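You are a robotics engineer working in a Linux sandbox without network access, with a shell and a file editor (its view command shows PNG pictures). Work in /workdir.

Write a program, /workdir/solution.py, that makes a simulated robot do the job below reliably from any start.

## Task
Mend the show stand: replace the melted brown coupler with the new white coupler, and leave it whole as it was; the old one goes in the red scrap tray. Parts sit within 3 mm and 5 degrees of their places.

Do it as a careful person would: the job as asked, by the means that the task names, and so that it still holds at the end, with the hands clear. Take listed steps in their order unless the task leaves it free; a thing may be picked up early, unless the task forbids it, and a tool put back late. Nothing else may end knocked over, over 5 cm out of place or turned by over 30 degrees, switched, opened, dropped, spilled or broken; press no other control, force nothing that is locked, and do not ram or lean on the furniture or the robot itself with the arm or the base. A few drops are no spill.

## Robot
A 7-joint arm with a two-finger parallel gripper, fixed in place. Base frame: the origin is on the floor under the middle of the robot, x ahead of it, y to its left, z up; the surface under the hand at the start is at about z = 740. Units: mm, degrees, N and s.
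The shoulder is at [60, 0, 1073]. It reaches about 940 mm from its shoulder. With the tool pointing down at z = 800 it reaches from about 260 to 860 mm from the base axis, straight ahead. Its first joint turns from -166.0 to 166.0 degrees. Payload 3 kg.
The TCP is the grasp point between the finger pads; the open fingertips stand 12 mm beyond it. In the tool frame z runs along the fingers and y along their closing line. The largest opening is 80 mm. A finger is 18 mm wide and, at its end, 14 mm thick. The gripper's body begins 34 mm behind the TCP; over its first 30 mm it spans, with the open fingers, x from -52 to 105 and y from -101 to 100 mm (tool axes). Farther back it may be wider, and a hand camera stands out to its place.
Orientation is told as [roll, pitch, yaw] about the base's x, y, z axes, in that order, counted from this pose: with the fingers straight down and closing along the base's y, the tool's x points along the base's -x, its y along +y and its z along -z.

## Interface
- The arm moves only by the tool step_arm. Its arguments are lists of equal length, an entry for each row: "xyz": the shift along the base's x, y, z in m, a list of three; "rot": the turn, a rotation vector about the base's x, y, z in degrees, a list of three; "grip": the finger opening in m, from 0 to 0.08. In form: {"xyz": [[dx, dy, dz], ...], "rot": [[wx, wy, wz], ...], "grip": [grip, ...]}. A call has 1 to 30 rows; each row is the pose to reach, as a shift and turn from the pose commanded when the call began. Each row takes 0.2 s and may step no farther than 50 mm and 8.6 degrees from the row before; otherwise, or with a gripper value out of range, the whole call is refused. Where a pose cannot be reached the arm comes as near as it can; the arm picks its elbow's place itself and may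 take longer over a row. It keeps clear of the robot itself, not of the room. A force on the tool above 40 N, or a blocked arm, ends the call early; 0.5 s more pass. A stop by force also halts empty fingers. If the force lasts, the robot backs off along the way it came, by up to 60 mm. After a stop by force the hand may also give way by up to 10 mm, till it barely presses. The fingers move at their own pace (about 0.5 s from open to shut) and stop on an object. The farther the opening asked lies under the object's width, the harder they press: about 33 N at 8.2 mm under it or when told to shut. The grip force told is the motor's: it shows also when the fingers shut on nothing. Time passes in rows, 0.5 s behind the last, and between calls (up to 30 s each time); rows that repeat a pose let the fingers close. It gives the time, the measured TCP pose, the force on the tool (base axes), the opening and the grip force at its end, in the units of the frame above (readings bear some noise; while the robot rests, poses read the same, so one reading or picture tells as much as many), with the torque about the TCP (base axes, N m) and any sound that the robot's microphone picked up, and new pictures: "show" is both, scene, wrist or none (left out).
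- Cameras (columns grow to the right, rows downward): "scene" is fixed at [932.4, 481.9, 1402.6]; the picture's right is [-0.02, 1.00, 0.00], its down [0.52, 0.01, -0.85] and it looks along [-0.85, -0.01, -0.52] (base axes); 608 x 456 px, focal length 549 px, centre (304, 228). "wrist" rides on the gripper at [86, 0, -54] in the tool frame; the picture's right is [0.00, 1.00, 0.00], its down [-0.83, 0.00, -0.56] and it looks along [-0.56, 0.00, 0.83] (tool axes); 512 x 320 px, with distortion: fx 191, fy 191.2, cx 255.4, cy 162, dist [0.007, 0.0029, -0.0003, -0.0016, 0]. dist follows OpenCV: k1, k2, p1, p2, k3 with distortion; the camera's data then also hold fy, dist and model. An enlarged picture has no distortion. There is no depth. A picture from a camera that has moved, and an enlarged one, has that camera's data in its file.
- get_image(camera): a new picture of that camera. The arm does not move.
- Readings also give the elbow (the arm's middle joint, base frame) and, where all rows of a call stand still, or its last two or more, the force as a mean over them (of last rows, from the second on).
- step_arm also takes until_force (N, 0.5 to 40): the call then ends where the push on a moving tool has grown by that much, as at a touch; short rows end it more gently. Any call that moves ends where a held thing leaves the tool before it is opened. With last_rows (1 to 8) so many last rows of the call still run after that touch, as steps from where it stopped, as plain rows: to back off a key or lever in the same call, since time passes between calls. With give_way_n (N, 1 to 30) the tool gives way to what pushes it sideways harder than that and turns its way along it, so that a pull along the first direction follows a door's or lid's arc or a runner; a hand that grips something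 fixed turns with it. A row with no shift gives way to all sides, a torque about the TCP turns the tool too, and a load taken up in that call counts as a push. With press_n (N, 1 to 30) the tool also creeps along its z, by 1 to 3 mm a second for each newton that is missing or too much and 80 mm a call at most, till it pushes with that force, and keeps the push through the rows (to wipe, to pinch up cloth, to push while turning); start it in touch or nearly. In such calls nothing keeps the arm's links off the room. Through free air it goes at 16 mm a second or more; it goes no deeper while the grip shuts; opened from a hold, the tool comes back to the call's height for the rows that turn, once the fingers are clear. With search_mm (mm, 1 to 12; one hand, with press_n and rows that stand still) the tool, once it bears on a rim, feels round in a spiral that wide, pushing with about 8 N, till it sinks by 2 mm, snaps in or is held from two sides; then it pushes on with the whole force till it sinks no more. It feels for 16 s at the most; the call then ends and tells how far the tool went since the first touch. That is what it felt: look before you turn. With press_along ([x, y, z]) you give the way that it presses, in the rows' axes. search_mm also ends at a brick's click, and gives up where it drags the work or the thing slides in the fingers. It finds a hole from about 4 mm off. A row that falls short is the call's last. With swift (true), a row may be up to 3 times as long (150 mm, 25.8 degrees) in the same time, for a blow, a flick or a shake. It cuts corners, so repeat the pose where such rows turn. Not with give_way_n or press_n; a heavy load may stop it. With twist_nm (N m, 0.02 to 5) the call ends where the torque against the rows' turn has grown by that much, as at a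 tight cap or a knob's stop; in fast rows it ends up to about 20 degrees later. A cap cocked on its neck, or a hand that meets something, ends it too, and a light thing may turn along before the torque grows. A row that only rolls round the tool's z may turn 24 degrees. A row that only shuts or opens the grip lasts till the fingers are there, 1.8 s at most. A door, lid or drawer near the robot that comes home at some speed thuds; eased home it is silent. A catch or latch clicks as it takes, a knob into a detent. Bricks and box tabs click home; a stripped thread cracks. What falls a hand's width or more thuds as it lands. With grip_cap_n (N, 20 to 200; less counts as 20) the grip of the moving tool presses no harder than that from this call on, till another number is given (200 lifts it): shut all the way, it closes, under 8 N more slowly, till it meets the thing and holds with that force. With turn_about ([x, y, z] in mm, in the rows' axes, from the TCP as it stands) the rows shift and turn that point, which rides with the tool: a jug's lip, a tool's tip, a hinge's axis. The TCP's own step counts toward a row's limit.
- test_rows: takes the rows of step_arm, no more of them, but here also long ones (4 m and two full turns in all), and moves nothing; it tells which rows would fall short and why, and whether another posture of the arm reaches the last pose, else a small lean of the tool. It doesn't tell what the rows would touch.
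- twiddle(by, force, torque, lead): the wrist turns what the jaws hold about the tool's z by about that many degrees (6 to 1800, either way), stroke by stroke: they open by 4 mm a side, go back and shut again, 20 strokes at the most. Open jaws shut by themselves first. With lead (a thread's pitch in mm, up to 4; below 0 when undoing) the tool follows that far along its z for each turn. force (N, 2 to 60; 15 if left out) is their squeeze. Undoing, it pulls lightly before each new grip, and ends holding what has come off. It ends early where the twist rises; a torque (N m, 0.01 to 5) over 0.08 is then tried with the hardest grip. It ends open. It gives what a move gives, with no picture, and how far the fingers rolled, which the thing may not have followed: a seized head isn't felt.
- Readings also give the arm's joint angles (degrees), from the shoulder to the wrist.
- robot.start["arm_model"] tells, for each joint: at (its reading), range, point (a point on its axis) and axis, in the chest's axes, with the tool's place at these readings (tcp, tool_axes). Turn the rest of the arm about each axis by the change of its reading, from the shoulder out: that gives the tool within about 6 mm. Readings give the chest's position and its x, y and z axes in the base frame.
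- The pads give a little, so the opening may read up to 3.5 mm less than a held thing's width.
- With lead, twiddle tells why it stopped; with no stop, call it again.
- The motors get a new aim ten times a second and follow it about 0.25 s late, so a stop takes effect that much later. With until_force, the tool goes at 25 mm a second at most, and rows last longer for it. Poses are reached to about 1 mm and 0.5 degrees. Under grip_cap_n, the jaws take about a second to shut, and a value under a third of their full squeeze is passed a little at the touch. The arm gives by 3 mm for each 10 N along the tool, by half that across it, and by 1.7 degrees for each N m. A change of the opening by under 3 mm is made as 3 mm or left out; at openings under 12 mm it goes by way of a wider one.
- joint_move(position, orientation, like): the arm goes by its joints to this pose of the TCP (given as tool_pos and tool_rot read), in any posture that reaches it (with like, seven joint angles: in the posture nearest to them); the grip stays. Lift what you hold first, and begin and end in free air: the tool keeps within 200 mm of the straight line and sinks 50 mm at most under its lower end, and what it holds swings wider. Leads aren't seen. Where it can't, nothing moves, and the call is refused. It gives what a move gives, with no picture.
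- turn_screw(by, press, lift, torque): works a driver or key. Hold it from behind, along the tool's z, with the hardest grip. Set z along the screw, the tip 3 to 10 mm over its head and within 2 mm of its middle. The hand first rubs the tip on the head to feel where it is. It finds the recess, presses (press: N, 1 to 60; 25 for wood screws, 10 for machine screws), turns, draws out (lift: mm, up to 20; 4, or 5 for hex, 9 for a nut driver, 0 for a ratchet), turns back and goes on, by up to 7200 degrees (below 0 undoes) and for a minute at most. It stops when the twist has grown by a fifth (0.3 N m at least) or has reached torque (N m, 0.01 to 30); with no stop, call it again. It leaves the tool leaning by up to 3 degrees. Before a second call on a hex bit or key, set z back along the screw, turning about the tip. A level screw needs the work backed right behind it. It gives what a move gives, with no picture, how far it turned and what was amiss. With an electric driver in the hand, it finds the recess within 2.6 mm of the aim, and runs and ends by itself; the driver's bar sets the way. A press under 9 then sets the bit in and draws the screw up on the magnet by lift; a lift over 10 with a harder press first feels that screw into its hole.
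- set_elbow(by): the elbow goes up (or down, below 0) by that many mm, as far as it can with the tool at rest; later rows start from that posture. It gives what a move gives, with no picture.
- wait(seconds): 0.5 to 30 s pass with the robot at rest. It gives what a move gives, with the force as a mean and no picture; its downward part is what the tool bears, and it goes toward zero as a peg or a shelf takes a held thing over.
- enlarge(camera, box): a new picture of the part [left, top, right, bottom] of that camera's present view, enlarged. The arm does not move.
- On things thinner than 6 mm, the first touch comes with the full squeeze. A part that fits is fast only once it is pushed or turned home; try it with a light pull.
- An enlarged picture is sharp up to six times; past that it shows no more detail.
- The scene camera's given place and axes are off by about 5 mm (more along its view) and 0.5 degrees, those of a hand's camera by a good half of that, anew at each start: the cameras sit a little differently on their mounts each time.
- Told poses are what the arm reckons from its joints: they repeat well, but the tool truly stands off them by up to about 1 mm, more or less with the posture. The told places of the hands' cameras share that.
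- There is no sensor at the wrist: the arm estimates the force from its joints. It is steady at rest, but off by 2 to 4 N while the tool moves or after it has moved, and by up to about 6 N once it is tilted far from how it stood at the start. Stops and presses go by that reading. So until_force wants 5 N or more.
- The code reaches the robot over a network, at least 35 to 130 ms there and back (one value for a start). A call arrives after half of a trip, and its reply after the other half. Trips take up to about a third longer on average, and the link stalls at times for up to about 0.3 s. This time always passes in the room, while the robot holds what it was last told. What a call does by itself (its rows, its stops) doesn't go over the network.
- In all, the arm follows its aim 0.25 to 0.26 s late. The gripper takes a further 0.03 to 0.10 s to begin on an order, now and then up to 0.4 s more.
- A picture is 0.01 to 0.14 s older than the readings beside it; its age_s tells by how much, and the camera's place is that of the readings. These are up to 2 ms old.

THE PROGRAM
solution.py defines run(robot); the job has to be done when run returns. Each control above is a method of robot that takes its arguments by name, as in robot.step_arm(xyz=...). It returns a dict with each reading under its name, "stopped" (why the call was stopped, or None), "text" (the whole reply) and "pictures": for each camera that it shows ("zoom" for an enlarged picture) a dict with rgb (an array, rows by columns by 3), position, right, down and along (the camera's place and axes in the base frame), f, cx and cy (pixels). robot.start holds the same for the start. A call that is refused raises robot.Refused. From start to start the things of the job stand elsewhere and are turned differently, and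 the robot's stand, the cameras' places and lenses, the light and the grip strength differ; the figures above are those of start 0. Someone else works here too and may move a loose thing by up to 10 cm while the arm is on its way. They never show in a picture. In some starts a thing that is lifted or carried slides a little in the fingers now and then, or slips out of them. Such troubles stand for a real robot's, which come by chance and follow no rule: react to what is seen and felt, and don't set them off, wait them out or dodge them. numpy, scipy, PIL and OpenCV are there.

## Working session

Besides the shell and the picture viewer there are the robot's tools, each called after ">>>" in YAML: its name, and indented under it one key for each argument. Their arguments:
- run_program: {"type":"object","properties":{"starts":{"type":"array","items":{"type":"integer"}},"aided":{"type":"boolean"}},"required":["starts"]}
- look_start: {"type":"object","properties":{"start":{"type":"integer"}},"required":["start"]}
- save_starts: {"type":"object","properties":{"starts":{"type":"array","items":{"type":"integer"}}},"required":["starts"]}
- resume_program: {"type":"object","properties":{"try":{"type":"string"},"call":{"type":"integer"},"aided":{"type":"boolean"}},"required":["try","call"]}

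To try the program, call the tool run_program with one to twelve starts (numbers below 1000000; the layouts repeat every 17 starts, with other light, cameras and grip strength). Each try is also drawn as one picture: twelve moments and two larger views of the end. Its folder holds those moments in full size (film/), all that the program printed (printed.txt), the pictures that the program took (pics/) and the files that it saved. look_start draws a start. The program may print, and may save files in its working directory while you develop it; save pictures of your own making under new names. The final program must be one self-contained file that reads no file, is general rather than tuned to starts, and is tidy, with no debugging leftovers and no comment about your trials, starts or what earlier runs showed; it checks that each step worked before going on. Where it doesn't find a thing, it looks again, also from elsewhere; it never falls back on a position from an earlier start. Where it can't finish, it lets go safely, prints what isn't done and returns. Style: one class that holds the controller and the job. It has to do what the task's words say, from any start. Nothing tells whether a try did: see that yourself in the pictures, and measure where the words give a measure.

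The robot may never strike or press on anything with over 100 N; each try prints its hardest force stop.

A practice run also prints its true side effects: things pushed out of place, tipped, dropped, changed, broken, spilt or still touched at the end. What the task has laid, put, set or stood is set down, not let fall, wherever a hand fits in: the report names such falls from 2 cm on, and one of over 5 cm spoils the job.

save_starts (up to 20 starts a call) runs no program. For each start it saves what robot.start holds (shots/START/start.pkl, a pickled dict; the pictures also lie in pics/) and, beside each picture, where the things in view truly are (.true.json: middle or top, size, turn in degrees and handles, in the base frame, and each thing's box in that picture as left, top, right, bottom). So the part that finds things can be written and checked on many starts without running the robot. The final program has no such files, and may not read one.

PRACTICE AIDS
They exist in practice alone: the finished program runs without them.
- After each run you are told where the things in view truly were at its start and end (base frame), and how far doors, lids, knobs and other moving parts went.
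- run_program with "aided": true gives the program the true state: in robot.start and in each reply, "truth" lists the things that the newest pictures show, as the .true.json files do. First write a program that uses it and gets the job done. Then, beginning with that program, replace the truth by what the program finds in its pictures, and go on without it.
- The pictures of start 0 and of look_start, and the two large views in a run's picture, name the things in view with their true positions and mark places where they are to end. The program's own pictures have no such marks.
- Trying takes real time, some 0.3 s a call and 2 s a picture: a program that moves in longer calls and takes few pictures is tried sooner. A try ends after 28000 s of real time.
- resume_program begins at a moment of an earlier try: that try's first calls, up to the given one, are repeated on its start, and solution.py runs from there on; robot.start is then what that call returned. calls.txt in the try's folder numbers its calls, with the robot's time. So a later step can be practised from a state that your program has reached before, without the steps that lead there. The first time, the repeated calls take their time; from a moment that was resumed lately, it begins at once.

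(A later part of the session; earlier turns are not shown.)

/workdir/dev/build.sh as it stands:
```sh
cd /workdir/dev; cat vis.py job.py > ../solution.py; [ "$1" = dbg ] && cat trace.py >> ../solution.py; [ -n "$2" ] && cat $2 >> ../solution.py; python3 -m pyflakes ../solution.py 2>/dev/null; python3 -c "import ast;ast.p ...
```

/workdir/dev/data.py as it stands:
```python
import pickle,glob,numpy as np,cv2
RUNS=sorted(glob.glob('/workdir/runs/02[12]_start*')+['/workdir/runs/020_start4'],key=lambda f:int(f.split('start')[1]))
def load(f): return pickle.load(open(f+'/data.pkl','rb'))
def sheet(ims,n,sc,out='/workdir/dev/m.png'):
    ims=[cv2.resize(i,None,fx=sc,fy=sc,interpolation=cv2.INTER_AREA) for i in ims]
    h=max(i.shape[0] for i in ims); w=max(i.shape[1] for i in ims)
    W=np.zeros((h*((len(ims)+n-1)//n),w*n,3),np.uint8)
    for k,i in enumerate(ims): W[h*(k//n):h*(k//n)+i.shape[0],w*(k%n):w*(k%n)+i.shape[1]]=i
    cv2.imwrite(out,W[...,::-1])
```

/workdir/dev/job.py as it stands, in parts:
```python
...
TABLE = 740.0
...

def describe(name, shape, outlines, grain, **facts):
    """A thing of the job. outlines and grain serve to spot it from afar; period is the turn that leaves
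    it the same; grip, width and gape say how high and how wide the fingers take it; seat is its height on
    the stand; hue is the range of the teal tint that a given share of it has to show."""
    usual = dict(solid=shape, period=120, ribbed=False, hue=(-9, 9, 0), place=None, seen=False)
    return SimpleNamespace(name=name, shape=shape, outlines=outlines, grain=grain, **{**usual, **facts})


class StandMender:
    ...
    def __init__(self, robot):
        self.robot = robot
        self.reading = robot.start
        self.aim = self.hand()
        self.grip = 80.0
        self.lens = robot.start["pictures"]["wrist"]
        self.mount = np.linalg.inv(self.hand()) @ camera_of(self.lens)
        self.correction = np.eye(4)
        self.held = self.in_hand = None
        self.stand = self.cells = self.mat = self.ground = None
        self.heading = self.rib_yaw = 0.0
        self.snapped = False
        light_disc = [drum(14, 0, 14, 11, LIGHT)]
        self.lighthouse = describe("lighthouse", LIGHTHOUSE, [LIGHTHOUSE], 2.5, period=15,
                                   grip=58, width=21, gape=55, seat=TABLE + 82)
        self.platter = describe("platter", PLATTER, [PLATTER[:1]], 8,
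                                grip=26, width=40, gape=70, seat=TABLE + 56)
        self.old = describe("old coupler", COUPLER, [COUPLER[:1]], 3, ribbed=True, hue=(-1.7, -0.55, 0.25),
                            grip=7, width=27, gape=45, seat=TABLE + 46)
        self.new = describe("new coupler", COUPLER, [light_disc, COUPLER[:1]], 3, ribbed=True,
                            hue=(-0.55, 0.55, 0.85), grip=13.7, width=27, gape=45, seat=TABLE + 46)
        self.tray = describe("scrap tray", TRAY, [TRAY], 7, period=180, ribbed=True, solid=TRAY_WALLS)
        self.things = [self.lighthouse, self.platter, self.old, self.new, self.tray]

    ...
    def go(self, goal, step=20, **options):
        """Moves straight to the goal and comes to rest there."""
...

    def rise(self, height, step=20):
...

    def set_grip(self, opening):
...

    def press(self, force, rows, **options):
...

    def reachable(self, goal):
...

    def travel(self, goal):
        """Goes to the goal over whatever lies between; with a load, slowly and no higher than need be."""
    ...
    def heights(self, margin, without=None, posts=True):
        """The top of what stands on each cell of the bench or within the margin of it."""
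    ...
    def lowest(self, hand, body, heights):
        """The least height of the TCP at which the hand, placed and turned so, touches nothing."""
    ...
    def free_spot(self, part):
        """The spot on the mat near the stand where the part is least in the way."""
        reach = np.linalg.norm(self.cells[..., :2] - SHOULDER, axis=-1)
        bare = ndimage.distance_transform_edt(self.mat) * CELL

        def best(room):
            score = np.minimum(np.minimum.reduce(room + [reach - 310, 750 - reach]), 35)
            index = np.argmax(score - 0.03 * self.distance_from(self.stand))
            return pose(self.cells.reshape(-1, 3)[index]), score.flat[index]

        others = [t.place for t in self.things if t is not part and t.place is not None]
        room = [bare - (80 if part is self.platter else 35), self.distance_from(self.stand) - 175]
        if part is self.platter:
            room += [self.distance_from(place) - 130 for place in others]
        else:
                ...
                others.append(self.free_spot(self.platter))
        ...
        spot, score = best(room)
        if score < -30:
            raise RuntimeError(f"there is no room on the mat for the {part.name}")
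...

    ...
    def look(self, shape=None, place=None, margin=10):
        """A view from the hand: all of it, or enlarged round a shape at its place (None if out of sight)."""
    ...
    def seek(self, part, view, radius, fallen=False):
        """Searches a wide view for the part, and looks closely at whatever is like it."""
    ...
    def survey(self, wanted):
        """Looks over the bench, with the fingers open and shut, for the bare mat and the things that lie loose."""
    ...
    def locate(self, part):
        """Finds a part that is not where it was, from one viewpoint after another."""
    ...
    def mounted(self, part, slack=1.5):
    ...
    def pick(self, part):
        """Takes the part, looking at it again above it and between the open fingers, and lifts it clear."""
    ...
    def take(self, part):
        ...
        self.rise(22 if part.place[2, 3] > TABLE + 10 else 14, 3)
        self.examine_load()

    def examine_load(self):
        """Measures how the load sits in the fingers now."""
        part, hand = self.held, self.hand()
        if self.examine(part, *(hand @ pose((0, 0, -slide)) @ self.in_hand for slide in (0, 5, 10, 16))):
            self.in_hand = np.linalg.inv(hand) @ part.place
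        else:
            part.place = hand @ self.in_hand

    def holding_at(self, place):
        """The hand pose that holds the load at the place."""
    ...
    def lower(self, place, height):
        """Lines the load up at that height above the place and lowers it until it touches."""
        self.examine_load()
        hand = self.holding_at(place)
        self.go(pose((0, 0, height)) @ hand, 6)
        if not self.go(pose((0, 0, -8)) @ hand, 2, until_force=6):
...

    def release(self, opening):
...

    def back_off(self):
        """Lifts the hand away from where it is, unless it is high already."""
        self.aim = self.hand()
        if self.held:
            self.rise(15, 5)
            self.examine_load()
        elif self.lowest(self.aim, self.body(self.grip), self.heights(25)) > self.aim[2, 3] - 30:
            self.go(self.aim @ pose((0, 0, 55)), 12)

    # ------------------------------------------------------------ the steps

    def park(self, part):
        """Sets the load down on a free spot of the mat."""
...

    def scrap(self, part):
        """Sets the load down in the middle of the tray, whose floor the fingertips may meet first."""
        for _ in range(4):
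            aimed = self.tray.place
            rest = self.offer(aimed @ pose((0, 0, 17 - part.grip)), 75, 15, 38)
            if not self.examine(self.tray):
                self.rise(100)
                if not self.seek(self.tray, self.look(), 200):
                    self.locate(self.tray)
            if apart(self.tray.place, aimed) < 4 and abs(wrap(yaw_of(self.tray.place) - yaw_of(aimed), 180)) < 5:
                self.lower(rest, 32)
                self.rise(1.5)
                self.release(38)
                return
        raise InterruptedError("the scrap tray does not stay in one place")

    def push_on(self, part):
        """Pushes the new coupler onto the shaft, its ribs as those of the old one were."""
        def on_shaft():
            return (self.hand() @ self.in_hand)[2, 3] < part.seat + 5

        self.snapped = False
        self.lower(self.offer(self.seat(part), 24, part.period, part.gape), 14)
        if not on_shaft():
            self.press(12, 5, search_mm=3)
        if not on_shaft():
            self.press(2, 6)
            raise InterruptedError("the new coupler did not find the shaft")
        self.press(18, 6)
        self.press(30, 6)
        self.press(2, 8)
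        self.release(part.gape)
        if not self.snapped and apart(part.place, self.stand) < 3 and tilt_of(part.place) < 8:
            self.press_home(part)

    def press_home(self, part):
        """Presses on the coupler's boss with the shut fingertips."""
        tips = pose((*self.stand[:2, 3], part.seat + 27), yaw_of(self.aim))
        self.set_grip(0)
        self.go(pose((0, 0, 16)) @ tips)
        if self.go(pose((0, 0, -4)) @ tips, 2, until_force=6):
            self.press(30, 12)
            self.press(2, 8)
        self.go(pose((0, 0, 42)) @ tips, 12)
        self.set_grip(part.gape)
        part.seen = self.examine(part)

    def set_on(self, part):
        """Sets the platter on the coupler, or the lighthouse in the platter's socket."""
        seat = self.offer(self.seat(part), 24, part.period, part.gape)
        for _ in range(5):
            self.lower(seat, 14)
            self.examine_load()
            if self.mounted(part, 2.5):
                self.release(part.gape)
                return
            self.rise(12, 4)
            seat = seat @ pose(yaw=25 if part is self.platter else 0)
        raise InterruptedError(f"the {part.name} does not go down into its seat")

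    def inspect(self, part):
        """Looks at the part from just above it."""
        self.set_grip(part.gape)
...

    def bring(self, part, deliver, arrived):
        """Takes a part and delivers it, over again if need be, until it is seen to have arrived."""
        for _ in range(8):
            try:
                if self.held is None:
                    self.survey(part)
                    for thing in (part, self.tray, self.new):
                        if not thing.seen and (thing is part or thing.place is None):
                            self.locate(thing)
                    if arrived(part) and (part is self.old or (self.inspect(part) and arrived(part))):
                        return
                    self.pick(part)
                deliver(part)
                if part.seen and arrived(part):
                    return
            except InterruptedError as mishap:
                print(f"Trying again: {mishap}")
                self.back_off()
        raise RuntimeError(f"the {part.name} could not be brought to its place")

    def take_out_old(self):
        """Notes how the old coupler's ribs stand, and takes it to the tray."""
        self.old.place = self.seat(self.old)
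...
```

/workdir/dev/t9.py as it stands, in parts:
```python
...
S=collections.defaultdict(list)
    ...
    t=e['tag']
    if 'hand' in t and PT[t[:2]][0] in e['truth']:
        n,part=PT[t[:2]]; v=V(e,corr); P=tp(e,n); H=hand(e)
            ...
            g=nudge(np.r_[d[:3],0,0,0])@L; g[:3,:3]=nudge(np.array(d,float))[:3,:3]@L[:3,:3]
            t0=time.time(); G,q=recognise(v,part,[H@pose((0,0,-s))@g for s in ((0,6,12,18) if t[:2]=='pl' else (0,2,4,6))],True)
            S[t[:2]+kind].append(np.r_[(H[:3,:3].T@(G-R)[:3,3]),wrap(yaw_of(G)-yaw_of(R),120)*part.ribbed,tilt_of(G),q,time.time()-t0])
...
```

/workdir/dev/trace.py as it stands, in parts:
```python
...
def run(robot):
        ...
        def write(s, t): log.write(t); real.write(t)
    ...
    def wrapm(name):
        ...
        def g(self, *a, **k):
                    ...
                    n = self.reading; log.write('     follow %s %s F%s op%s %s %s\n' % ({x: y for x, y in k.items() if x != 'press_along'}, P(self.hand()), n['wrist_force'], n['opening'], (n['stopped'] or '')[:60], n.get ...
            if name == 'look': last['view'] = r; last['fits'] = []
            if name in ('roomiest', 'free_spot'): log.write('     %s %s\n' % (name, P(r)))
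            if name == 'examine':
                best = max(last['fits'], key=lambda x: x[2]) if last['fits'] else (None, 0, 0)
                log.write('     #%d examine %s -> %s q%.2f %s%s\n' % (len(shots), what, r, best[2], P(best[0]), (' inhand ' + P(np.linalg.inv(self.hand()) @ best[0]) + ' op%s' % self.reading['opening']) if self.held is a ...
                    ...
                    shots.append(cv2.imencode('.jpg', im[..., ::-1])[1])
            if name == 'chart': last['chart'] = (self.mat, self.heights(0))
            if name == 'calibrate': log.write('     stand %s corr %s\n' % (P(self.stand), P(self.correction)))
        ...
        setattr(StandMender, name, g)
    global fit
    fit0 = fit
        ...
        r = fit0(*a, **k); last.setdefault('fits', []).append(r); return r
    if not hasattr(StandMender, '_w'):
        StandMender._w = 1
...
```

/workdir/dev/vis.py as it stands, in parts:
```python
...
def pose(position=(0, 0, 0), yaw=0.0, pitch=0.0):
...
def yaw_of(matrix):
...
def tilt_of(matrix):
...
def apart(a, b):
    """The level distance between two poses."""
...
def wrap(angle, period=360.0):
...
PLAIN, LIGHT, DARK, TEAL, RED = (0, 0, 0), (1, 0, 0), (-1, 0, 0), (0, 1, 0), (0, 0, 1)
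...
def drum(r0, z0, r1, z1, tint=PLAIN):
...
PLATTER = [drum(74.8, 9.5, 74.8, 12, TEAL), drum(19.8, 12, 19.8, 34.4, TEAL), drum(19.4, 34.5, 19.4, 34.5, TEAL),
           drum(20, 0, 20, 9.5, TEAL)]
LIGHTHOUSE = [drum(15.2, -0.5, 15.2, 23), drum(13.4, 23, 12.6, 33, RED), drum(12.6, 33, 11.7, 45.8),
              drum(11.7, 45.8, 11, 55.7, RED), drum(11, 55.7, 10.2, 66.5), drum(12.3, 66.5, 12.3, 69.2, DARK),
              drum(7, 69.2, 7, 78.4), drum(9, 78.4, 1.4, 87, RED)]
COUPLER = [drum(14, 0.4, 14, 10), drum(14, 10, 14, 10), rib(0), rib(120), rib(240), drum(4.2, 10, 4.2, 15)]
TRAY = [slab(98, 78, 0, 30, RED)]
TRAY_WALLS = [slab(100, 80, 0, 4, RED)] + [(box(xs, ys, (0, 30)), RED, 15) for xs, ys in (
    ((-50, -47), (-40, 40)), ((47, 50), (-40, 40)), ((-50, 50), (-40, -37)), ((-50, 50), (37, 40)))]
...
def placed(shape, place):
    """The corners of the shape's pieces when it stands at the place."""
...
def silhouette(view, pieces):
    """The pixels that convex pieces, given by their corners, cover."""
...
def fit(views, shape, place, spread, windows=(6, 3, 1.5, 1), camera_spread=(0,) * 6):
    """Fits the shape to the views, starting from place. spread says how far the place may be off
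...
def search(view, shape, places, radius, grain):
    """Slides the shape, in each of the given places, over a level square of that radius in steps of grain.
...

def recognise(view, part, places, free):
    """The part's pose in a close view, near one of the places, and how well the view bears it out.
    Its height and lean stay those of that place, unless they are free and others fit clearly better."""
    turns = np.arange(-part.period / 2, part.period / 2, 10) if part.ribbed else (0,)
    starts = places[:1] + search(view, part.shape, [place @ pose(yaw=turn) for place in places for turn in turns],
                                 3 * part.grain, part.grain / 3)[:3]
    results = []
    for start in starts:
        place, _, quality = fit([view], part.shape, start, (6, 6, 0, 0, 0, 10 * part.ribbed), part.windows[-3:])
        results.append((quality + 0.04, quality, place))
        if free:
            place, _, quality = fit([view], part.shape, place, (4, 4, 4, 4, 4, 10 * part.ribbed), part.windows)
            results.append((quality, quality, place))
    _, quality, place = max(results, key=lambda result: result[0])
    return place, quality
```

```bash
cd /workdir/dev; cat tv.py; time python3 t9.py; cat ../runs/027_start1/log.txt | sed -n 1,200p | cut -c1-200
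```

```text
from data import *
from vis import *
def hand(e):
    h=pose(e['pos']); h[:3,:3]=Rotation.from_euler('xyz',e['rot'],degrees=True).as_matrix(); return h
def V(e,corr=np.eye(4)): return make_view(e['pic'],corr,[carry_points(hand(e),c) for c in finger_pieces(e['op'])])
def tp(e,name):
    t=e['truth'][name]; h={'model lighthouse':43.6,'teal platter':17.6}.get(name,7.6)
    return pose(np.array(t['centre'])-[0,0,h],t['yaw'])
def draw(v,shape,P):
    im=v.rgb.astype(np.uint8).copy(); _,px,_,_=visible_edges(v,shape,P)
    for c in cv2.findContours(v.hidden,0,2)[0]: cv2.polylines(im,[c],True,(255,255,0))
    for p in np.round(px).astype(int): im[max(p[1],0),max(p[0],0)]=(255,0,255)
    return im
def calib(D,idx=None):
    E=[e for e in D if e['tag']=='cal']; P=tp(E[0],'teal platter'); P[2,3]=796
    if idx: E=[E[i] for i in idx]
    Q,corr,q=fit([V(e) for e in E],PLATTER[:1],P,(10,10,0,0,0,0),(8,4,2,1,1),(3,3,4,.4,.4,.4))
    Q,c2,q=fit([V(e,corr) for e in E],PLATTER[:2]+raised(LIGHTHOUSE,26),Q,(10,10,0,0,0,0),(2,1,1),(3,3,4,.4,.4,.4))
    return Q,corr@c2,q,P
if __name__=='__main__':
  import time
  for f in RUNS:
    D=load(f)['data']; t=time.time(); Q,corr,q,P=calib(D)
    print(f[-8:],np.round(Q[:2,3]-P[:2,3],2),np.round(corr[:3,3],1),np.round(Rotation.from_matrix(corr[:3,:3]).as_rotvec(degrees=True),2),round(q,2),round(time.time()-t,1))
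lhstill    54 [ 0.24 -0.02  0.94  0.00  1.34  0.78  0.31] [ 0.17  0.22  0.50  0.00  0.64] [ 0.74  0.79  2.37  0.00  3.11] qmin 0.68
lhslid     54 [ 0.28 -0.01  1.11  0.00  1.71  0.77  0.31] [ 0.38  0.22  0.65  0.00  0.57] [ 1.80  0.75  2.58  0.00  3.31] qmin 0.5
plstill    53 [-0.01 -0.01 -0.00  0.00  0.06  0.85  0.34] [ 0.03  0.05  0.05  0.00  0.15] [ 0.21  0.22  0.33  0.00  0.60] qmin 0.71
plslid     53 [-0.02 -0.00 -0.01  0.00  0.18  0.85  0.37] [ 0.04  0.06  0.08  0.00  0.14] [ 0.24  0.28  0.34  0.00  0.59] qmin 0.76
olstill    36 [ 0.23 -0.04 -0.16  0.25  0.58  0.67  0.67] [ 1.19  0.14  0.67  0.37  0.97] [ 3.75  0.46  2.00  1.16  2.92] qmin 0.59
olslid     36 [-0.36 -0.13  0.14  0.08  1.74  0.67  0.68] [ 0.80  0.19  0.56  0.60  1.00] [ 1.91  0.51  2.16  1.77  4.49] qmin 0.56
nestill    34 [ 0.06 -0.01 -0.03 -0.09  0.40  0.69  0.63] [ 0.30  0.07  0.18  0.29  0.61] [ 1.30  0.23  0.88  0.97  2.61] qmin 0.63
neslid     34 [ 0.49  0.05 -0.19  0.88  1.58  0.66  0.67] [  2.38   0.28   1.83  10.30   1.63] [  9.26   1.14   6.83  52.63   6.68] qmin 0.41
0 > calibrate [166.3 649.4 798.5 y-0 t0.0]
     stand [159.4 639.3 740.0 y81 t0.0] corr [3.5 1.0 -2.6 y-0 t0.2]
23 > bring lighthouse 
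23 > survey lighthouse
     #0 examine lighthouse -> True q0.81 [158.9 640.3 822.0 y81 t0.0]
26 > seek new coupler 
     #1 examine new coupler [306.4 579.3 740.0 y81 t0.0] -> True q0.68 [305.4 577.8 740.0 y120 t0.0]
26 > seek scrap tray 
     #2 examine scrap tray [306.4 674.3 740.0 y101 t0.0] -> True q0.80 [304.7 677.0 740.0 y92 t0.0]
30 > chart 
30 > pick lighthouse
     roomiest [158.9 640.3 880.0 y81 t0.0]
     #3 examine lighthouse -> True q0.77 [159.7 639.3 821.5 y81 t0.2]
     follow {'until_force': 9} [159.1 639.8 879.3 y81 t0.4] F[-2.3, -3.3, -2.0] op55.0  
     #4 examine lighthouse -> True q0.76 [159.7 639.4 822.8 y81 t0.5]
38 > take lighthouse
     #5 examine lighthouse [158.7 639.7 844.8 y81 t0.6] -> True q0.85 [159.6 639.4 845.5 y81 t1.8] inhand [-0.4 -0.9 -56.0 y0 t2.0] op20.8
     free_spot [159.4 429.3 740.0 y-0 t0.0]
     free_spot [-5.6 509.3 740.0 y-0 t0.0]
42 > offer [-5.6 509.3 740.0 y81 t0.0] 
     roomiest [-6.5 509.8 796.0 y81 t0.0]
48 > lower [-5.6 509.3 740.0 y81 t0.0] 
     #6 examine lighthouse [-6.2 509.8 760.7 y81 t1.8] -> True q0.79 [-6.6 510.1 761.4 y81 t2.1] inhand [-0.1 -0.6 -55.3 y0 t2.3] op20.8
     follow {'until_force': 6} [-6.0 509.5 797.6 y81 t0.3] F[-1.2, -1.6, -2.0] op20.8 stopped in row 6: the force on the tool changed by as much a 
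52 > release 
     #7 examine lighthouse -> True q0.85 [-5.8 509.5 740.1 y81 t0.3]
55 > bring platter 
55 > survey platter
     #8 examine lighthouse -> True q0.77 [-7.0 510.1 740.1 y81 t0.3]
     #9 examine platter -> True q0.86 [158.4 640.3 796.0 y81 t0.0]
     #10 examine new coupler -> True q0.72 [305.1 577.9 740.0 y123 t0.0]
     #11 examine scrap tray -> True q0.77 [304.6 677.2 740.0 y92 t0.0]
62 > chart 
62 > pick platter
     roomiest [158.4 640.3 822.0 y81 t0.0]
     #12 examine platter -> True q0.83 [159.4 639.1 796.7 y81 t0.8]
     follow {'until_force': 9} [159.8 639.2 823.0 y81 t0.4] F[-1.0, -1.5, -0.1] op69.9  
     #13 examine platter -> True q0.84 [159.7 638.9 796.0 y81 t0.2]
69 > take platter
     #14 examine platter [158.9 639.0 817.5 y81 t0.2] -> True q0.89 [158.4 639.0 817.4 y81 t0.2] inhand [-0.3 0.4 -27.0 y-0 t0.2] op39.5
     free_spot [159.4 429.3 740.0 y-0 t0.0]
73 > offer [159.4 429.3 740.0 y81 t0.0] 
     roomiest [159.9 429.5 767.0 y81 t0.0]
80 > lower [159.4 429.3 740.0 y81 t0.0] 
     #15 examine platter [159.6 429.4 760.0 y81 t0.2] -> True q0.91 [159.8 429.6 760.1 y81 t0.1] inhand [-0.0 0.3 -26.9 y-0 t0.4] op39.5
     follow {'until_force': 6} [159.7 429.9 767.0 y81 t0.4] F[0.7, -1.1, -0.5] op39.5 stopped in row 7: the force on the tool changed by as much a 
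84 > release 
     #16 examine platter -> True q0.87 [159.4 429.2 740.5 y81 t0.1]
     #17 examine old coupler -> True q0.73 [159.8 639.5 785.9 y-0 t0.3]
91 > bring old coupler 
91 > survey old coupler
     #18 examine lighthouse -> True q0.75 [-6.9 510.3 740.1 y81 t0.3]
     #19 examine platter -> True q0.80 [158.6 431.4 740.5 y81 t0.1]
     #20 examine old coupler -> True q0.77 [158.8 640.6 785.9 y119 t0.3]
     #21 examine new coupler -> True q0.73 [305.3 578.0 740.0 y124 t0.0]
     #22 examine scrap tray -> True q0.80 [304.5 677.3 740.0 y92 t0.0]
98 > chart 
98 > pick old coupler
     roomiest [158.8 640.6 792.9 y81 t0.0]
     #23 examine old coupler -> True q0.76 [160.0 639.7 785.8 y-120 t0.6]
     follow {'until_force': 9} [160.3 639.5 792.8 y81 t0.1] F[-1.5, -1.3, 0.1] op44.7  
     #24 examine old coupler -> True q0.67 [159.7 639.8 786.1 y-1 t0.3]
106 > take old coupler
     follow {} [160.4 639.8 814.7 y81 t0.2] F[-1.3, -0.9, -1.3] op27.3  pop
     #25 examine old coupler [160.4 640.1 808.0 y-1 t0.2] -> True q0.68 [160.3 638.8 808.6 y-0 t2.4] inhand [-1.0 -0.0 -6.1 y-81 t2.5] op27.3
111 > offer [304.5 677.3 750.0 y92 t0.0] 
     roomiest [303.5 677.4 756.1 y173 t0.0]
     #26 examine scrap tray -> True q0.60 [294.9 685.6 740.0 y-178 t0.0]
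116 > offer [294.9 685.6 750.0 y-178 t0.0] 
     roomiest [293.9 685.8 756.1 y173 t0.0]
     #27 examine scrap tray -> True q0.55 [305.4 674.6 740.0 y-88 t0.0]
118 > offer [305.4 674.6 750.0 y-88 t0.0] 
     roomiest [304.5 674.9 756.1 y158 t0.0]
     #28 examine scrap tray -> True q0.64 [305.4 674.3 740.0 y-88 t0.0]
120 > lower [305.4 674.6 750.0 y77 t0.0] 
     #29 examine old coupler [305.6 674.8 824.9 y77 t2.4] -> True q0.65 [305.7 674.8 825.3 y-163 t2.7] inhand [-1.0 -0.0 -5.7 y39 t2.8] op27.3
     follow {'until_force': 6} [306.0 675.8 754.8 y38 t0.2] F[-2.4, -0.5, -0.6] op27.3 stopped in row 20: the force on the tool changed by as much  
136 > release 
     #30 examine old coupler -> True q0.70 [305.5 680.9 743.3 y78 t0.3]
139 > bring new coupler 
139 > survey new coupler
     #31 examine lighthouse -> True q0.77 [-7.0 510.0 740.1 y81 t0.3]
     #32 examine platter -> True q0.76 [158.4 431.1 740.5 y81 t0.1]
     #33 examine old coupler -> True q0.83 [304.1 682.3 743.3 y78 t0.3]
     #34 examine new coupler -> True q0.74 [305.1 577.8 740.0 y123 t0.0]
     #35 examine scrap tray -> True q0.82 [304.5 677.4 740.0 y-88 t0.0]
147 > chart 
147 > pick new coupler
     roomiest [305.1 577.8 753.7 y126 t0.0]
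     #36 examine new coupler -> True q0.85 [306.1 576.4 739.9 y120 t0.5]
     follow {'until_force': 9} [305.9 576.5 754.2 y126 t0.1] F[-0.2, 0.7, 0.0] op44.9  
     #37 examine new coupler -> True q0.81 [306.1 576.5 740.2 y-121 t0.6]
156 > take new coupler
     #38 examine new coupler [306.0 576.5 753.6 y-121 t0.6] -> True q0.78 [305.8 576.2 753.9 y-121 t0.6] inhand [-0.2 0.3 -13.9 y113 t0.5] op27.0
160 > push_on new coupler
160 > offer [159.4 639.3 786.0 y-0 t0.0] 
     roomiest [159.5 639.5 799.9 y126 t0.0]
165 > lower [159.4 639.3 786.0 y-120 t0.0] 
     #39 examine new coupler [159.3 639.2 809.4 y-120 t0.4] -> False q0.41 [164.1 631.5 819.9 y-118 t4.8] inhand [-9.3 1.1 -3.4 y116 t4.7] op27.0
     follow {'until_force': 6} [159.7 639.6 801.5 y126 t0.4] F[-2.5, -1.8, 1.7] op27.0 stopped in row 9: the force on the tool changed by as much a 
     follow {'press_n': 18} [159.8 639.7 801.3 y126 t0.3] F[-3.5, -9.1, 17.3] op27.0  
     follow {'press_n': 30} [159.1 640.6 795.2 y127 t0.3] F[-5.0, -12.9, 30.9] op26.8  snap
     follow {'press_n': 2} [159.1 640.6 795.2 y126 t0.2] F[-2.9, 0.8, 2.9] op26.8  
176 > release 
     #40 examine new coupler -> True q0.59 [159.4 639.6 785.7 y-125 t0.6]
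179 > bring platter 
179 > survey platter
     #41 examine lighthouse -> True q0.76 [-7.1 510.3 740.1 y81 t0.3]
     #42 examine platter -> True q0.81 [158.3 431.4 740.5 y81 t0.1]
     #43 examine old coupler -> True q0.86 [304.1 682.6 743.3 y78 t0.3]
     #44 examine scrap tray -> True q0.87 [304.3 677.6 740.0 y-88 t0.0]
187 > chart 
187 > pick platter
     roomiest [158.3 431.4 766.5 y81 t0.0]
     #45 examine platter -> True q0.87 [159.2 429.3 740.6 y81 t0.1]
     follow {'until_force': 9} [159.3 429.8 766.5 y80 t0.4] F[-3.1, 0.4, -0.2] op69.9  
     #46 examine platter -> True q0.87 [159.5 429.5 740.5 y81 t0.2]
195 > take platter
     #47 examine platter [159.0 428.9 754.3 y81 t0.1] -> True q0.88 [158.8 429.1 754.3 y81 t0.1] inhand [-0.0 0.2 -25.8 y0 t0.3] op39.5
198 > offer [159.4 639.3 796.0 y81 t0.0] 
     roomiest [159.6 639.2 821.8 y80 t0.0]
205 > lower [159.4 639.3 796.0 y81 t0.0] 
     #48 examine platter [159.0 639.3 820.3 y81 t0.2] -> True q0.84 [159.1 638.9 820.3 y81 t0.2] inhand [-0.4 -0.0 -25.8 y0 t0.5] op39.5
     follow {'until_force': 6} [159.7 640.0 822.0 y81 t0.4] F[-0.4, -1.9, -1.7] op39.4 stopped in row 10: the force on the tool changed by as much  
     #49 examine platter [159.5 639.5 796.2 y81 t0.3] -> True q0.86 [159.6 639.8 795.9 y81 t0.2] inhand [-0.1 -0.1 -26.1 y0 t0.5] op39.4
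209 > release 
     #50 examine platter -> True q0.86 [159.3 640.1 796.2 y81 t0.4]
213 > bring lighthouse 
213 > survey lighthouse
     #51 examine lighthouse -> True q0.75 [-7.0 510.0 740.1 y81 t0.3]
     #52 examine old coupler -> True q0.81 [304.3 682.5 743.3 y78 t0.3]
     #53 examine scrap tray -> True q0.79 [304.7 677.5 740.0 y-88 t0.0]
219 > chart 
219 > pick lighthouse
     roomiest [-7.0 509.7 798.1 y81 t0.0]
     #54 examine lighthouse -> True q0.84 [-5.9 509.6 739.9 y81 t0.2]
     follow {'until_force': 9} [-6.1 509.7 798.0 y80 t0.1] F[-1.1, 0.4, -1.4] op54.9  
     #55 examine lighthouse -> True q0.75 [-6.0 509.2 740.6 y81 t0.6]
227 > take lighthouse
     #56 examine lighthouse [-5.8 509.0 754.8 y81 t0.6] -> True q0.78 [-5.8 509.2 756.4 y81 t2.1] inhand [-0.3 0.1 -55.8 y0 t2.1] op20.7
231 > offer [159.3 640.1 822.0 y81 t0.0] 
     roomiest [159.4 640.4 877.8 y80 t0.0]
238 > lower [159.3 640.1 822.0 y81 t0.0] 
     #57 examine lighthouse [159.5 640.0 845.8 y80 t2.1] -> True q0.82 [159.5 639.7 845.1 y80 t1.6] inhand [-0.6 0.0 -56.5 y0 t1.6] op20.7
     follow {'until_force': 6} [159.1 640.8 879.8 y80 t0.1] F[-0.9, -1.7, 0.4] op20.7 stopped in row 10: the force on the tool changed by as much  
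     #58 examine lighthouse [159.1 640.2 823.3 y80 t1.6] -> True q0.82 [158.9 639.9 823.1 y80 t0.9] inhand [-0.9 0.2 -56.7 y0 t0.9] op20.7
242 > release 
     #59 examine lighthouse -> True q0.81 [159.2 640.4 821.4 y80 t0.2]
245 > bring old coupler 
245 > survey old coupler
     #60 examine old coupler -> True q0.80 [304.3 682.7 743.3 y78 t0.3]
     #61 examine scrap tray -> True q0.72 [304.1 677.6 740.0 y-88 t0.0]
251 > chart 
The stand is mended.
real	2m57.898s
user	2m59.079s
sys	0m0.335s
```

```bash
cd /workdir/dev; grep -n -B25 -A6 "Trying" ../runs/027_start16/log.txt | cut -c1-190 | head -70; ls ../runs/027_start16; tail -5 ../runs/027_start16/calls.txt | cut -c1-300
```

```text
75-130 > survey new coupler
76-     #29 examine lighthouse -> True q0.79 [-54.5 459.7 740.0 y86 t0.3]
77-     #30 examine platter -> True q0.76 [109.6 380.5 740.0 y86 t0.0]
78-     #31 examine old coupler -> True q0.79 [301.8 612.5 743.5 y-117 t0.5]
79-     #32 examine new coupler -> True q0.71 [228.1 525.3 740.0 y-95 t0.0]
80-     #33 examine scrap tray -> True q0.67 [296.0 611.9 740.0 y-0 t0.0]
81-137 > chart 
82-137 > pick new coupler
83-     roomiest [228.1 525.3 755.2 y116 t20.0]
84-     #34 examine new coupler -> True q0.70 [227.5 525.4 739.7 y-94 t0.5]
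85-     follow {'until_force': 9} [227.6 525.7 755.3 y116 t20.0] F[-0.5, -1.6, -0.1] op44.9  
86-     #35 examine new coupler -> True q0.77 [227.3 525.6 739.9 y-94 t0.6]
87-146 > take new coupler
88-     #36 examine new coupler [227.0 525.0 753.7 y-94 t0.6] -> True q0.72 [227.5 524.7 753.8 y-95 t0.4] inhand [-5.6 -0.0 -14.2 y150 t19.8] op26.9
89-151 > push_on new coupler
90-151 > offer [109.9 589.5 786.0 y-1 t0.0] 
91-     roomiest [109.8 590.0 801.3 y91 t19.8]
92-156 > lower [109.9 589.5 786.0 y-121 t0.0] 
93-     #37 examine new coupler [109.6 589.4 810.2 y-121 t0.4] -> True q0.64 [110.1 589.4 810.7 y-1 t1.8] inhand [-5.5 -0.6 -13.7 y-91 t19.3] op26.9
94-     follow {'until_force': 6} [110.6 589.4 811.1 y-30 t19.2] F[-0.9, -1.9, 0.9] op26.9 stopped in row 4: the force on the tool changed by as much a 
95-     follow {'press_n': 12, 'search_mm': 3} [107.4 591.0 802.4 y-30 t19.6] F[0.6, -1.4, 3.3] op26.9 stopped in row 5: it sank and bears again, or is held from t 
96-     follow {'press_n': 18} [107.3 591.2 801.8 y-30 t19.7] F[0.9, -7.8, 19.0] op26.9  
97-     follow {'press_n': 30} [107.4 590.8 800.6 y-30 t19.7] F[0.9, -11.8, 29.8] op26.9  snap
98-     follow {'press_n': 2} [107.4 590.8 800.6 y-30 t19.7] F[0.7, -1.4, 3.1] op26.9  
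99-181 > release 
100:Trying again: a pose was out of reach
101-184 > back_off 
102-184 > give_up 
103-Stopped: a pose was out of reach. Not done: push the new coupler on, put the platter back, put the lighthouse back, check the tray.
calls.txt
film
film.png
log.txt
pics
printed.txt
solution.py
trace.pkl
133 181.0 s step_arm
134 182.0 s step_arm
135 183.6 s step_arm
136 184.4 s step_arm
137 185.2 s step_arm
```

```bash
cd /workdir/dev; python3 - <<'P'
from tv import *
ims=[]
for f in RUNS[:12]:
    D=load(f)['data']
    E=[e for e in D if e['tag'].startswith('ne') and 'hand' in e['tag']]
    ims.append(E[-1]['pic']['rgb'])
sheet(ims,4,0.62)
print([e['tag'] for e in D])
P
```

```text
Traceback (most recent call last):
  File "<stdin>", line 6, in <module>
IndexError: list index out of range
```

View /workdir/dev/m.png

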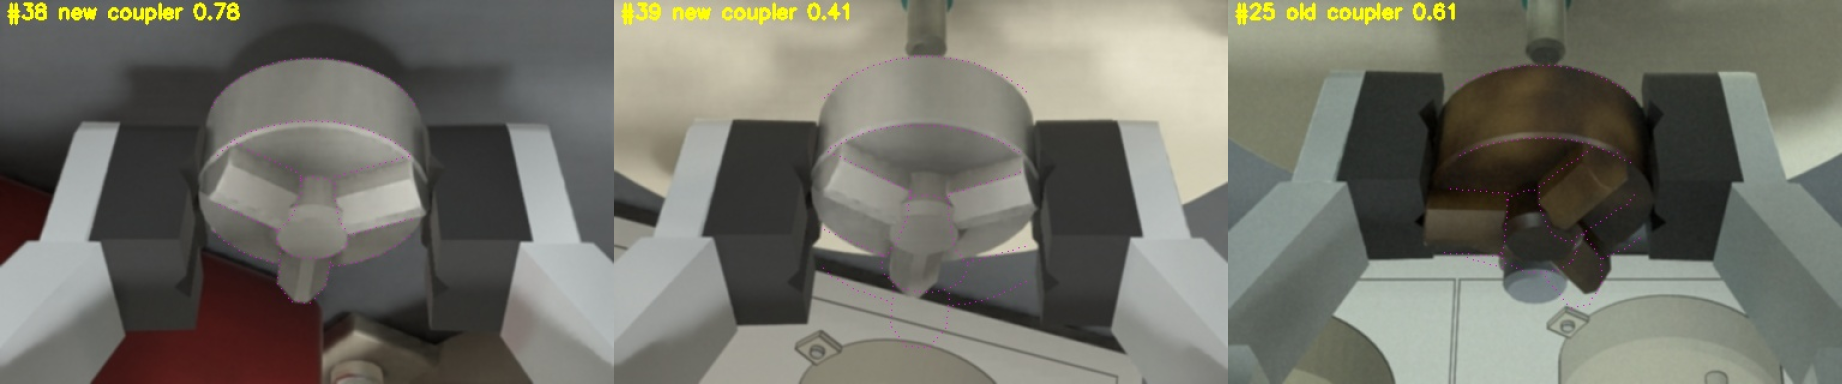

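```bash
cd /workdir/dev; python3 - <<'P'
s=open('vis.py').read()
i=s.index('def recognise')
s=s[:i]+'''def recognise(view, part, places, free):
    """The part's pose in a close view, at the first of the places or else near any of them, and how well the
    view bears it out. Its height and lean stay those of that place, unless they are free and others fit better."""
    def refine(start):
        place, _, quality = fit([view], part.shape, start, (6, 6, 0, 0, 0, 10 * part.ribbed), part.windows[-3:])
        results = [(place, quality, quality + 0.05)]
        if free:
            place, _, quality = fit([view], part.shape, place, (4, 4, 4, 4, 4, 10 * part.ribbed), part.windows)
            results.append((place, quality, quality))
        return max(results, key=lambda result: result[2])

    place, quality, merit = refine(places[0])
    if quality < 0.66:
        rivals = [refine(start) for start in search(view, part.shape, places, 3 * part.grain, part.grain / 3)[:4]]
        place, quality, _ = max([(place, quality, merit + 0.03)] + rivals, key=lambda result: result[2])
    return place, quality
'''
open('vis.py','w').write(s)
t=open('t9.py').read()
t=t.replace("for f in RUNS:","for f in RUNS[int(sys.argv[1])::2]:").replace("if 'hand' in t and","if 'hand' in t and t[:2] in sys.argv[2] and")
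t=t.replace("[H@pose((0,0,-s))@g for s in ((0,6,12,18) if t[:2]=='pl' else (0,2,4,6))]","[H@pose((0,0,-s*part.grain))@pose(pitch=p)@g@pose(yaw=y) for s in (0,.7,1.4,2.1) for p in (0,-7,7) for y in (0,-8,8)[:1+2*part.ribbed]]")
t=t.replace("            S[t","            if np.linalg.norm((G-R)[:3,3])>2 and t[:2]=='ne': print(f[-8:],t,kind,np.round(d,1),q,q0)\n            S[t")
open('t9.py','w').write(t)
P
(python3 t9.py 0 ne,ol > o0.txt & python3 t9.py 1 ne,ol > o1.txt; wait); cat o0.txt o1.txt
```

```text
_start10 new_hand2 slid [2.3 0.  1.1 0.  4.8 0. ] 0.4370860927152318 0.621301775147929
olstill    18 [-0.15 -0.05  0.07  0.14  0.47  0.66  0.22] [ 0.33  0.12  0.16  0.28  0.89] [ 1.06  0.35  0.61  0.74  2.43] qmin 0.59
olslid     18 [-0.29 -0.14  0.13  0.31  1.68  0.68  0.41] [ 0.91  0.21  0.49  0.55  0.83] [ 2.45  0.60  1.27  1.11  2.95] qmin 0.58
nestill    16 [-0.10 -0.02  0.08 -0.05  0.41  0.70  0.17] [ 0.44  0.06  0.30  0.42  0.69] [ 1.26  0.23  0.90  0.97  1.88] qmin 0.59
neslid     16 [ 0.24  0.01 -0.39  0.25  1.85  0.70  0.34] [ 0.66  0.29  1.27  1.05  2.78] [  2.00   1.05   5.09   3.92  11.84] qmin 0.44
1_start5 new_hand2 slid [2.2 0.  3.7 0.  6.7 0. ] 0.2962962962962963 0.7337278106508875
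2_start9 new_hand2 slid [ 2.9  0.   5.3  0.  -0.4  0. ] 0.34355828220858897 0.6
_start11 new_hand2 slid [ 3.7  0.   0.9  0.  -0.3  0. ] 0.6375 0.6645962732919255
olstill    18 [-0.10 -0.06  0.06  0.01  0.51  0.66  0.25] [ 0.42  0.13  0.21  0.33  0.90] [ 1.31  0.47  0.76  0.84  2.92] qmin 0.58
olslid     18 [-0.10 -0.07 -0.05  0.12  1.85  0.67  0.43] [ 0.84  0.19  0.68  0.72  1.05] [ 1.47  0.44  2.15  1.42  5.09] qmin 0.61
nestill    18 [ 0.02  0.01 -0.03 -0.06  0.20  0.67  0.24] [ 0.08  0.05  0.07  0.20  0.57] [ 0.33  0.20  0.30  0.66  2.42] qmin 0.56
neslid     18 [ 1.24 -0.03  0.12 -0.46  1.79  0.64  0.41] [ 2.73  0.42  1.38  0.88  2.98] [  8.22   1.25   3.55   2.61  13.68] qmin 0.3
```

```bash
cd /workdir/dev
python3 - <<'P'
s=open('job.py').read()
def rep(a,b):
    global s
    assert s.count(a)==1,(s.count(a),a)
    s=s.replace(a,b)
def repdef(name,new):
    global s
    i=s.index('    def %s('%name); j=s.index('\n\n    ',i)
    while not (s[j+2:].startswith('    def ') or s[j+2:].startswith('    # ---')): j=s.index('\n\n    ',j+1)
    s=s[:i]+new.strip('\n')+s[j:]
rep('''    usual = dict(solid=shape, period=120,''','''    windows = [window for window in (12, 6, 3) if window < 0.04 * np.ptp(np.vstack(placed(shape, pose()))) + grain * (grain > 5)]
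    usual = dict(solid=shape, period=120,''') if 0 else None
rep('''def describe(name, shape, outlines, grain, **facts):
    """A thing of the job. outlines and grain serve to spot it from afar; period is the turn that leaves
    it the same; grip, width and gape say how high and how wide the fingers take it; seat is its height on
    the stand; hue is the range of the teal tint that a given share of it has to show."""
    usual = dict(solid=shape, period=120, ribbed=False, hue=(-9, 9, 0), place=None, seen=False)
    return SimpleNamespace(name=name, shape=shape, outlines=outlines, grain=grain, **{**usual, **facts})
''','''def describe(name, shape, **facts):
    """A thing of the job. outlines and grain serve to spot it from afar, windows to fit its edges; period is
    the turn that leaves it the same; grip, width and gape say how high and how wide the fingers take it; seat
    is its height on the stand; hue is the range of the teal tint that a given share of it has to show."""
    usual = dict(solid=shape, outlines=[shape], period=120, ribbed=False, hue=(-9, 9, 0), place=None, seen=False)
    return SimpleNamespace(name=name, shape=shape, **{**usual, **facts})
''')
i=s.index('        light_disc = '); j=s.index('        self.things = ')
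s=s[:i]+'''        coupler = dict(grain=3, windows=(1.5, 1, 0.7), ribbed=True, width=27, gape=45, seat=TABLE + 46)
        self.lighthouse = describe("lighthouse", LIGHTHOUSE, grain=2.5, windows=(3, 1.5, 1), period=15,
                                   grip=58, width=21, gape=55, seat=TABLE + 82)
        self.platter = describe("platter", PLATTER, outlines=[PLATTER[:1]], grain=8, windows=(12, 6, 3, 1.5, 1),
                                grip=26, width=40, gape=70, seat=TABLE + 56)
        self.old = describe("old coupler", COUPLER, outlines=[COUPLER[:1]], hue=(-1.7, -0.55, 0.25), grip=7, **coupler)
        self.new = describe("new coupler", COUPLER, outlines=[[drum(14, 0, 14, 11, LIGHT)], COUPLER[:1]],
                            hue=(-0.55, 0.55, 0.85), grip=13.7, **coupler)
        self.tray = describe("scrap tray", TRAY, solid=TRAY_WALLS, grain=7, windows=(6, 3, 1.5), period=180, ribbed=True)
'''+s[j:]
repdef('examine','''
    def examine(self, part, guess=None):
        """Looks closely for the part at or near the guess, or where it was. Notes its pose if it is there."""
        if part is self.held:
            places = [self.hand() @ pose((0, 0, -slide * part.grain), pitch=lean) @ self.in_hand @ pose(yaw=turn)
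                      for slide in (0, 0.7, 1.4, 2.1) for lean in (0, -7, 7) for turn in (0, -8, 8)[:1 + 2 * part.ribbed]]
        else:
            places = [(part.place if guess is None else guess) @ pose(yaw=turn)
                      for turn in range(0, part.period if part.ribbed else 1, 10)]
        view = self.look(part.shape, places[0], 4 + 2 * part.grain)
        if view is None:
            return False
        near = np.linalg.norm(view.camera[:3, 3] - places[0][:3, 3]) < 260
        place, quality = recognise(view, part, places, part is self.platter or (near and part is not self.tray))
        expected = near and np.linalg.norm((place - places[0])[:3, 3]) < 1.5
        hues = view.tints[silhouette(view, placed(part.shape, place)) > view.hidden, 1]
        tinted = np.sum((hues > part.hue[0]) & (hues < part.hue[1])) >= part.hue[2] * len(hues)
        if quality < (0.36 if expected else 0.48) or not tinted:
            return False
        turn = yaw_of(np.linalg.inv(places[0]) @ place)
        part.place, part.seen = place @ pose(yaw=wrap(turn, part.period) - turn), True
        return True
''')
repdef('roomiest','''
    def roomiest(self, hands, opening, part, turn_cost=0):
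        """Of the hand poses that can be reached, the one with most room, and then with the least lean and
        twist. turn_cost makes it prefer those that are turned little from the first."""
        body = self.body(opening)
        posts = bool(apart(hands[0], self.stand) > 10)
        maps = [self.heights(margin, part, posts) for margin in (0, 5, 10, 20)]

        def cost(hand):
            depths = np.maximum([self.lowest(hand, body, heights) - hand[2, 3] - 1 for heights in maps], 0)
            twist = abs(wrap(yaw_of(hand) - self.heading))
            return ((depths > 0) @ (900, 300, 120, 50) + 20 * depths[0] + twist + 900 * (twist > 140)
                    + 25 * tilt_of(hand) + turn_cost * abs(wrap(yaw_of(hand) - yaw_of(hands[0]))))

        for hand in sorted(hands, key=cost)[:30]:
            if self.reachable(hand):
                return hand
        raise RuntimeError(f"the hand cannot get at the place of the {part.name}")
''')
rep("room = [bare - (80 if part is self.platter else 35), ","room = [2 * (bare - (75 if part is self.platter else 35)), ")
rep("if score < -30:","if score < (-45 if part.ribbed else -25):")
repdef('examine_load','''
    def examine_load(self):
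        """Measures how the load sits in the fingers now. Tells whether that could be made out."""
        part, hand = self.held, self.hand()
        part.place = hand @ self.in_hand
        part.seen = self.examine(part)
        self.in_hand = np.linalg.inv(hand) @ part.place
        return part.seen
''')
repdef('offer','''
    def offer(self, place, height, period, opening, turn_cost=0):
        """Carries the load to that height above the place, turned by any number of periods, and measures it
        there. Gives the place, turned so."""
        places = [place @ pose(yaw=turn) for turn in range(0, 360, period)]
        hands = [self.holding_at(p) for p in places]
        hand = self.roomiest(hands, opening, self.held, turn_cost)
        self.travel(pose((0, 0, height)) @ hand)
        self.examine_load()
        return next(p for p, h in zip(places, hands) if h is hand)
''')
rep('''        self.examine_load()
        hand = self.holding_at(place)
''','''        hand = self.holding_at(place)
''')
repdef('back_off','''
    def back_off(self):
        """Lifts the hand away from where it is, as far as it will go, unless it is high already."""
        self.aim = self.hand()
        with suppress(InterruptedError):
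            if self.held:
                self.rise(15, 5)
                self.examine_load()
            elif self.lowest(self.aim, self.body(self.grip), self.heights(25)) > self.aim[2, 3] - 30:
                self.go(self.aim @ pose((0, 0, 55)), 12)
''')
repdef('scrap','''
    def scrap(self, part):
        """Sets the load down in the middle of the tray, whose floor the fingertips may meet first."""
        for _ in range(4):
            aimed = self.tray.place
            rest = self.offer(aimed @ pose((0, 0, 17 - part.grip)), 75, 15, 38)
            if self.examine(self.tray) and apart(self.tray.place, aimed) < 4:
                self.lower(rest, 32)
                self.rise(1.5)
                self.release(38)
                return
            self.rise(100)
            if not self.seek(self.tray, self.look(), 200):
                self.locate(self.tray)
        raise InterruptedError("the scrap tray does not stay in one place")
''')
repdef('push_on','''
    def push_on(self, part):
        """Slides the new coupler onto the shaft, its ribs as those of the old one were, and presses it home."""
        def on_shaft():
            return (self.hand() @ self.in_hand)[2, 3] < part.seat + 5

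        self.snapped = False
        seat = self.offer(self.seat(part), 24, part.period, part.gape)
        if not part.seen:
            raise InterruptedError("the new coupler has shifted in the fingers")
        self.lower(seat, 14)
        if not on_shaft():
            self.press(10, 5, search_mm=3)
            self.press(2, 6)
        if not on_shaft():
            raise InterruptedError("the new coupler did not find the shaft")
        self.release(part.gape)
        if apart(part.place, self.stand) < 3 and tilt_of(part.place) < 8:
            self.press_home(part)
''')
repdef('press_home','''
    def press_home(self, part):
        """Presses on the coupler's boss with the shut fingertips, until it snaps or the push is a firm one."""
        tips = pose((*self.stand[:2, 3], part.seat + 27), yaw_of(self.aim))
        self.set_grip(0)
        for force in (22, 34):
            self.go(pose((0, 0, 8)) @ tips, 12)
            self.go(pose((0, 0, -14)) @ tips, 1, until_force=force)
            if self.snapped:
                break
        self.go(pose((0, 0, 42)) @ tips, 12)
        self.set_grip(part.gape)
        part.seen = self.examine(part)
''')
repdef('set_on','''
    def set_on(self, part):
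        """Sets the platter on the coupler, or the lighthouse in the platter's socket, turned as it was."""
        seat = self.offer(self.seat(part), 24, part.period, part.gape, turn_cost=1.5)
        for _ in range(5):
            self.lower(seat, 14)
            self.examine_load()
            if self.mounted(part, 2.5):
                self.release(part.gape)
                return
            self.rise(12, 4)
            self.examine_load()
            seat = seat @ pose(yaw=25 if part is self.platter else 0)
        raise InterruptedError(f"the {part.name} does not go down into its seat")
''')
repdef('bring','''
    def bring(self, part, deliver, arrived):
        """Takes a part and delivers it, over again if need be, until it is seen to have arrived."""
        for _ in range(8):
            try:
                if self.held:
                    self.park(part)
                self.survey(part)
                for thing in (part, self.tray, self.new):
                    if not thing.seen and (thing is part or thing.place is None):
                        self.locate(thing)
                if arrived(part) and (part is self.old or (self.inspect(part) and arrived(part))):
                    return
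                self.pick(part)
                deliver(part)
                if part.seen and arrived(part):
                    return
            except InterruptedError as mishap:
                print(f"Trying again: {mishap}")
                self.back_off()
        raise RuntimeError(f"the {part.name} could not be brought to its place")
''')
open('job.py','w').write(s)
t=open('trace.py').read()
t=t.replace("if name == 'chart': last","if name == 'chart': log.write('     joints %s\\n' % self.reading['joint angles'])\n            if name == 'chart': last")
t=t.replace("best = max(last['fits'], key=lambda x: x[2]) if last['fits'] else (None, 0, 0)","best = last.get('rec') or (None, 0, 0)").replace("last['fits'] = []","last['rec'] = None")
i=t.index("    global fit"); j=t.index("    if not hasattr")
t=t[:i]+'''    global recognise
    rec0 = recognise
    def recognise(*a, **k):
        r = rec0(*a, **k); last['rec'] = (r[0], 0, r[1]); return r
'''+t[j:]
open('trace.py','w').write(t)
P
sh build.sh dbg; python3 - <<'P'
import pickle,glob
d=pickle.load(open(sorted(glob.glob('/workdir/shots/*/start.pkl'))[0],'rb')); print(d.keys())
P
```

```text
1052 ../solution.py
dict_keys(['stopped', 'text', 'time_s', 'tool_pos', 'tool_rot', 'wrist_force', 'wrist_torque', 'opening', 'gripper_force', 'joint angles', 'elbow', 'chest position', 'chest axes', 'pictures', 'arm_model'])
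```

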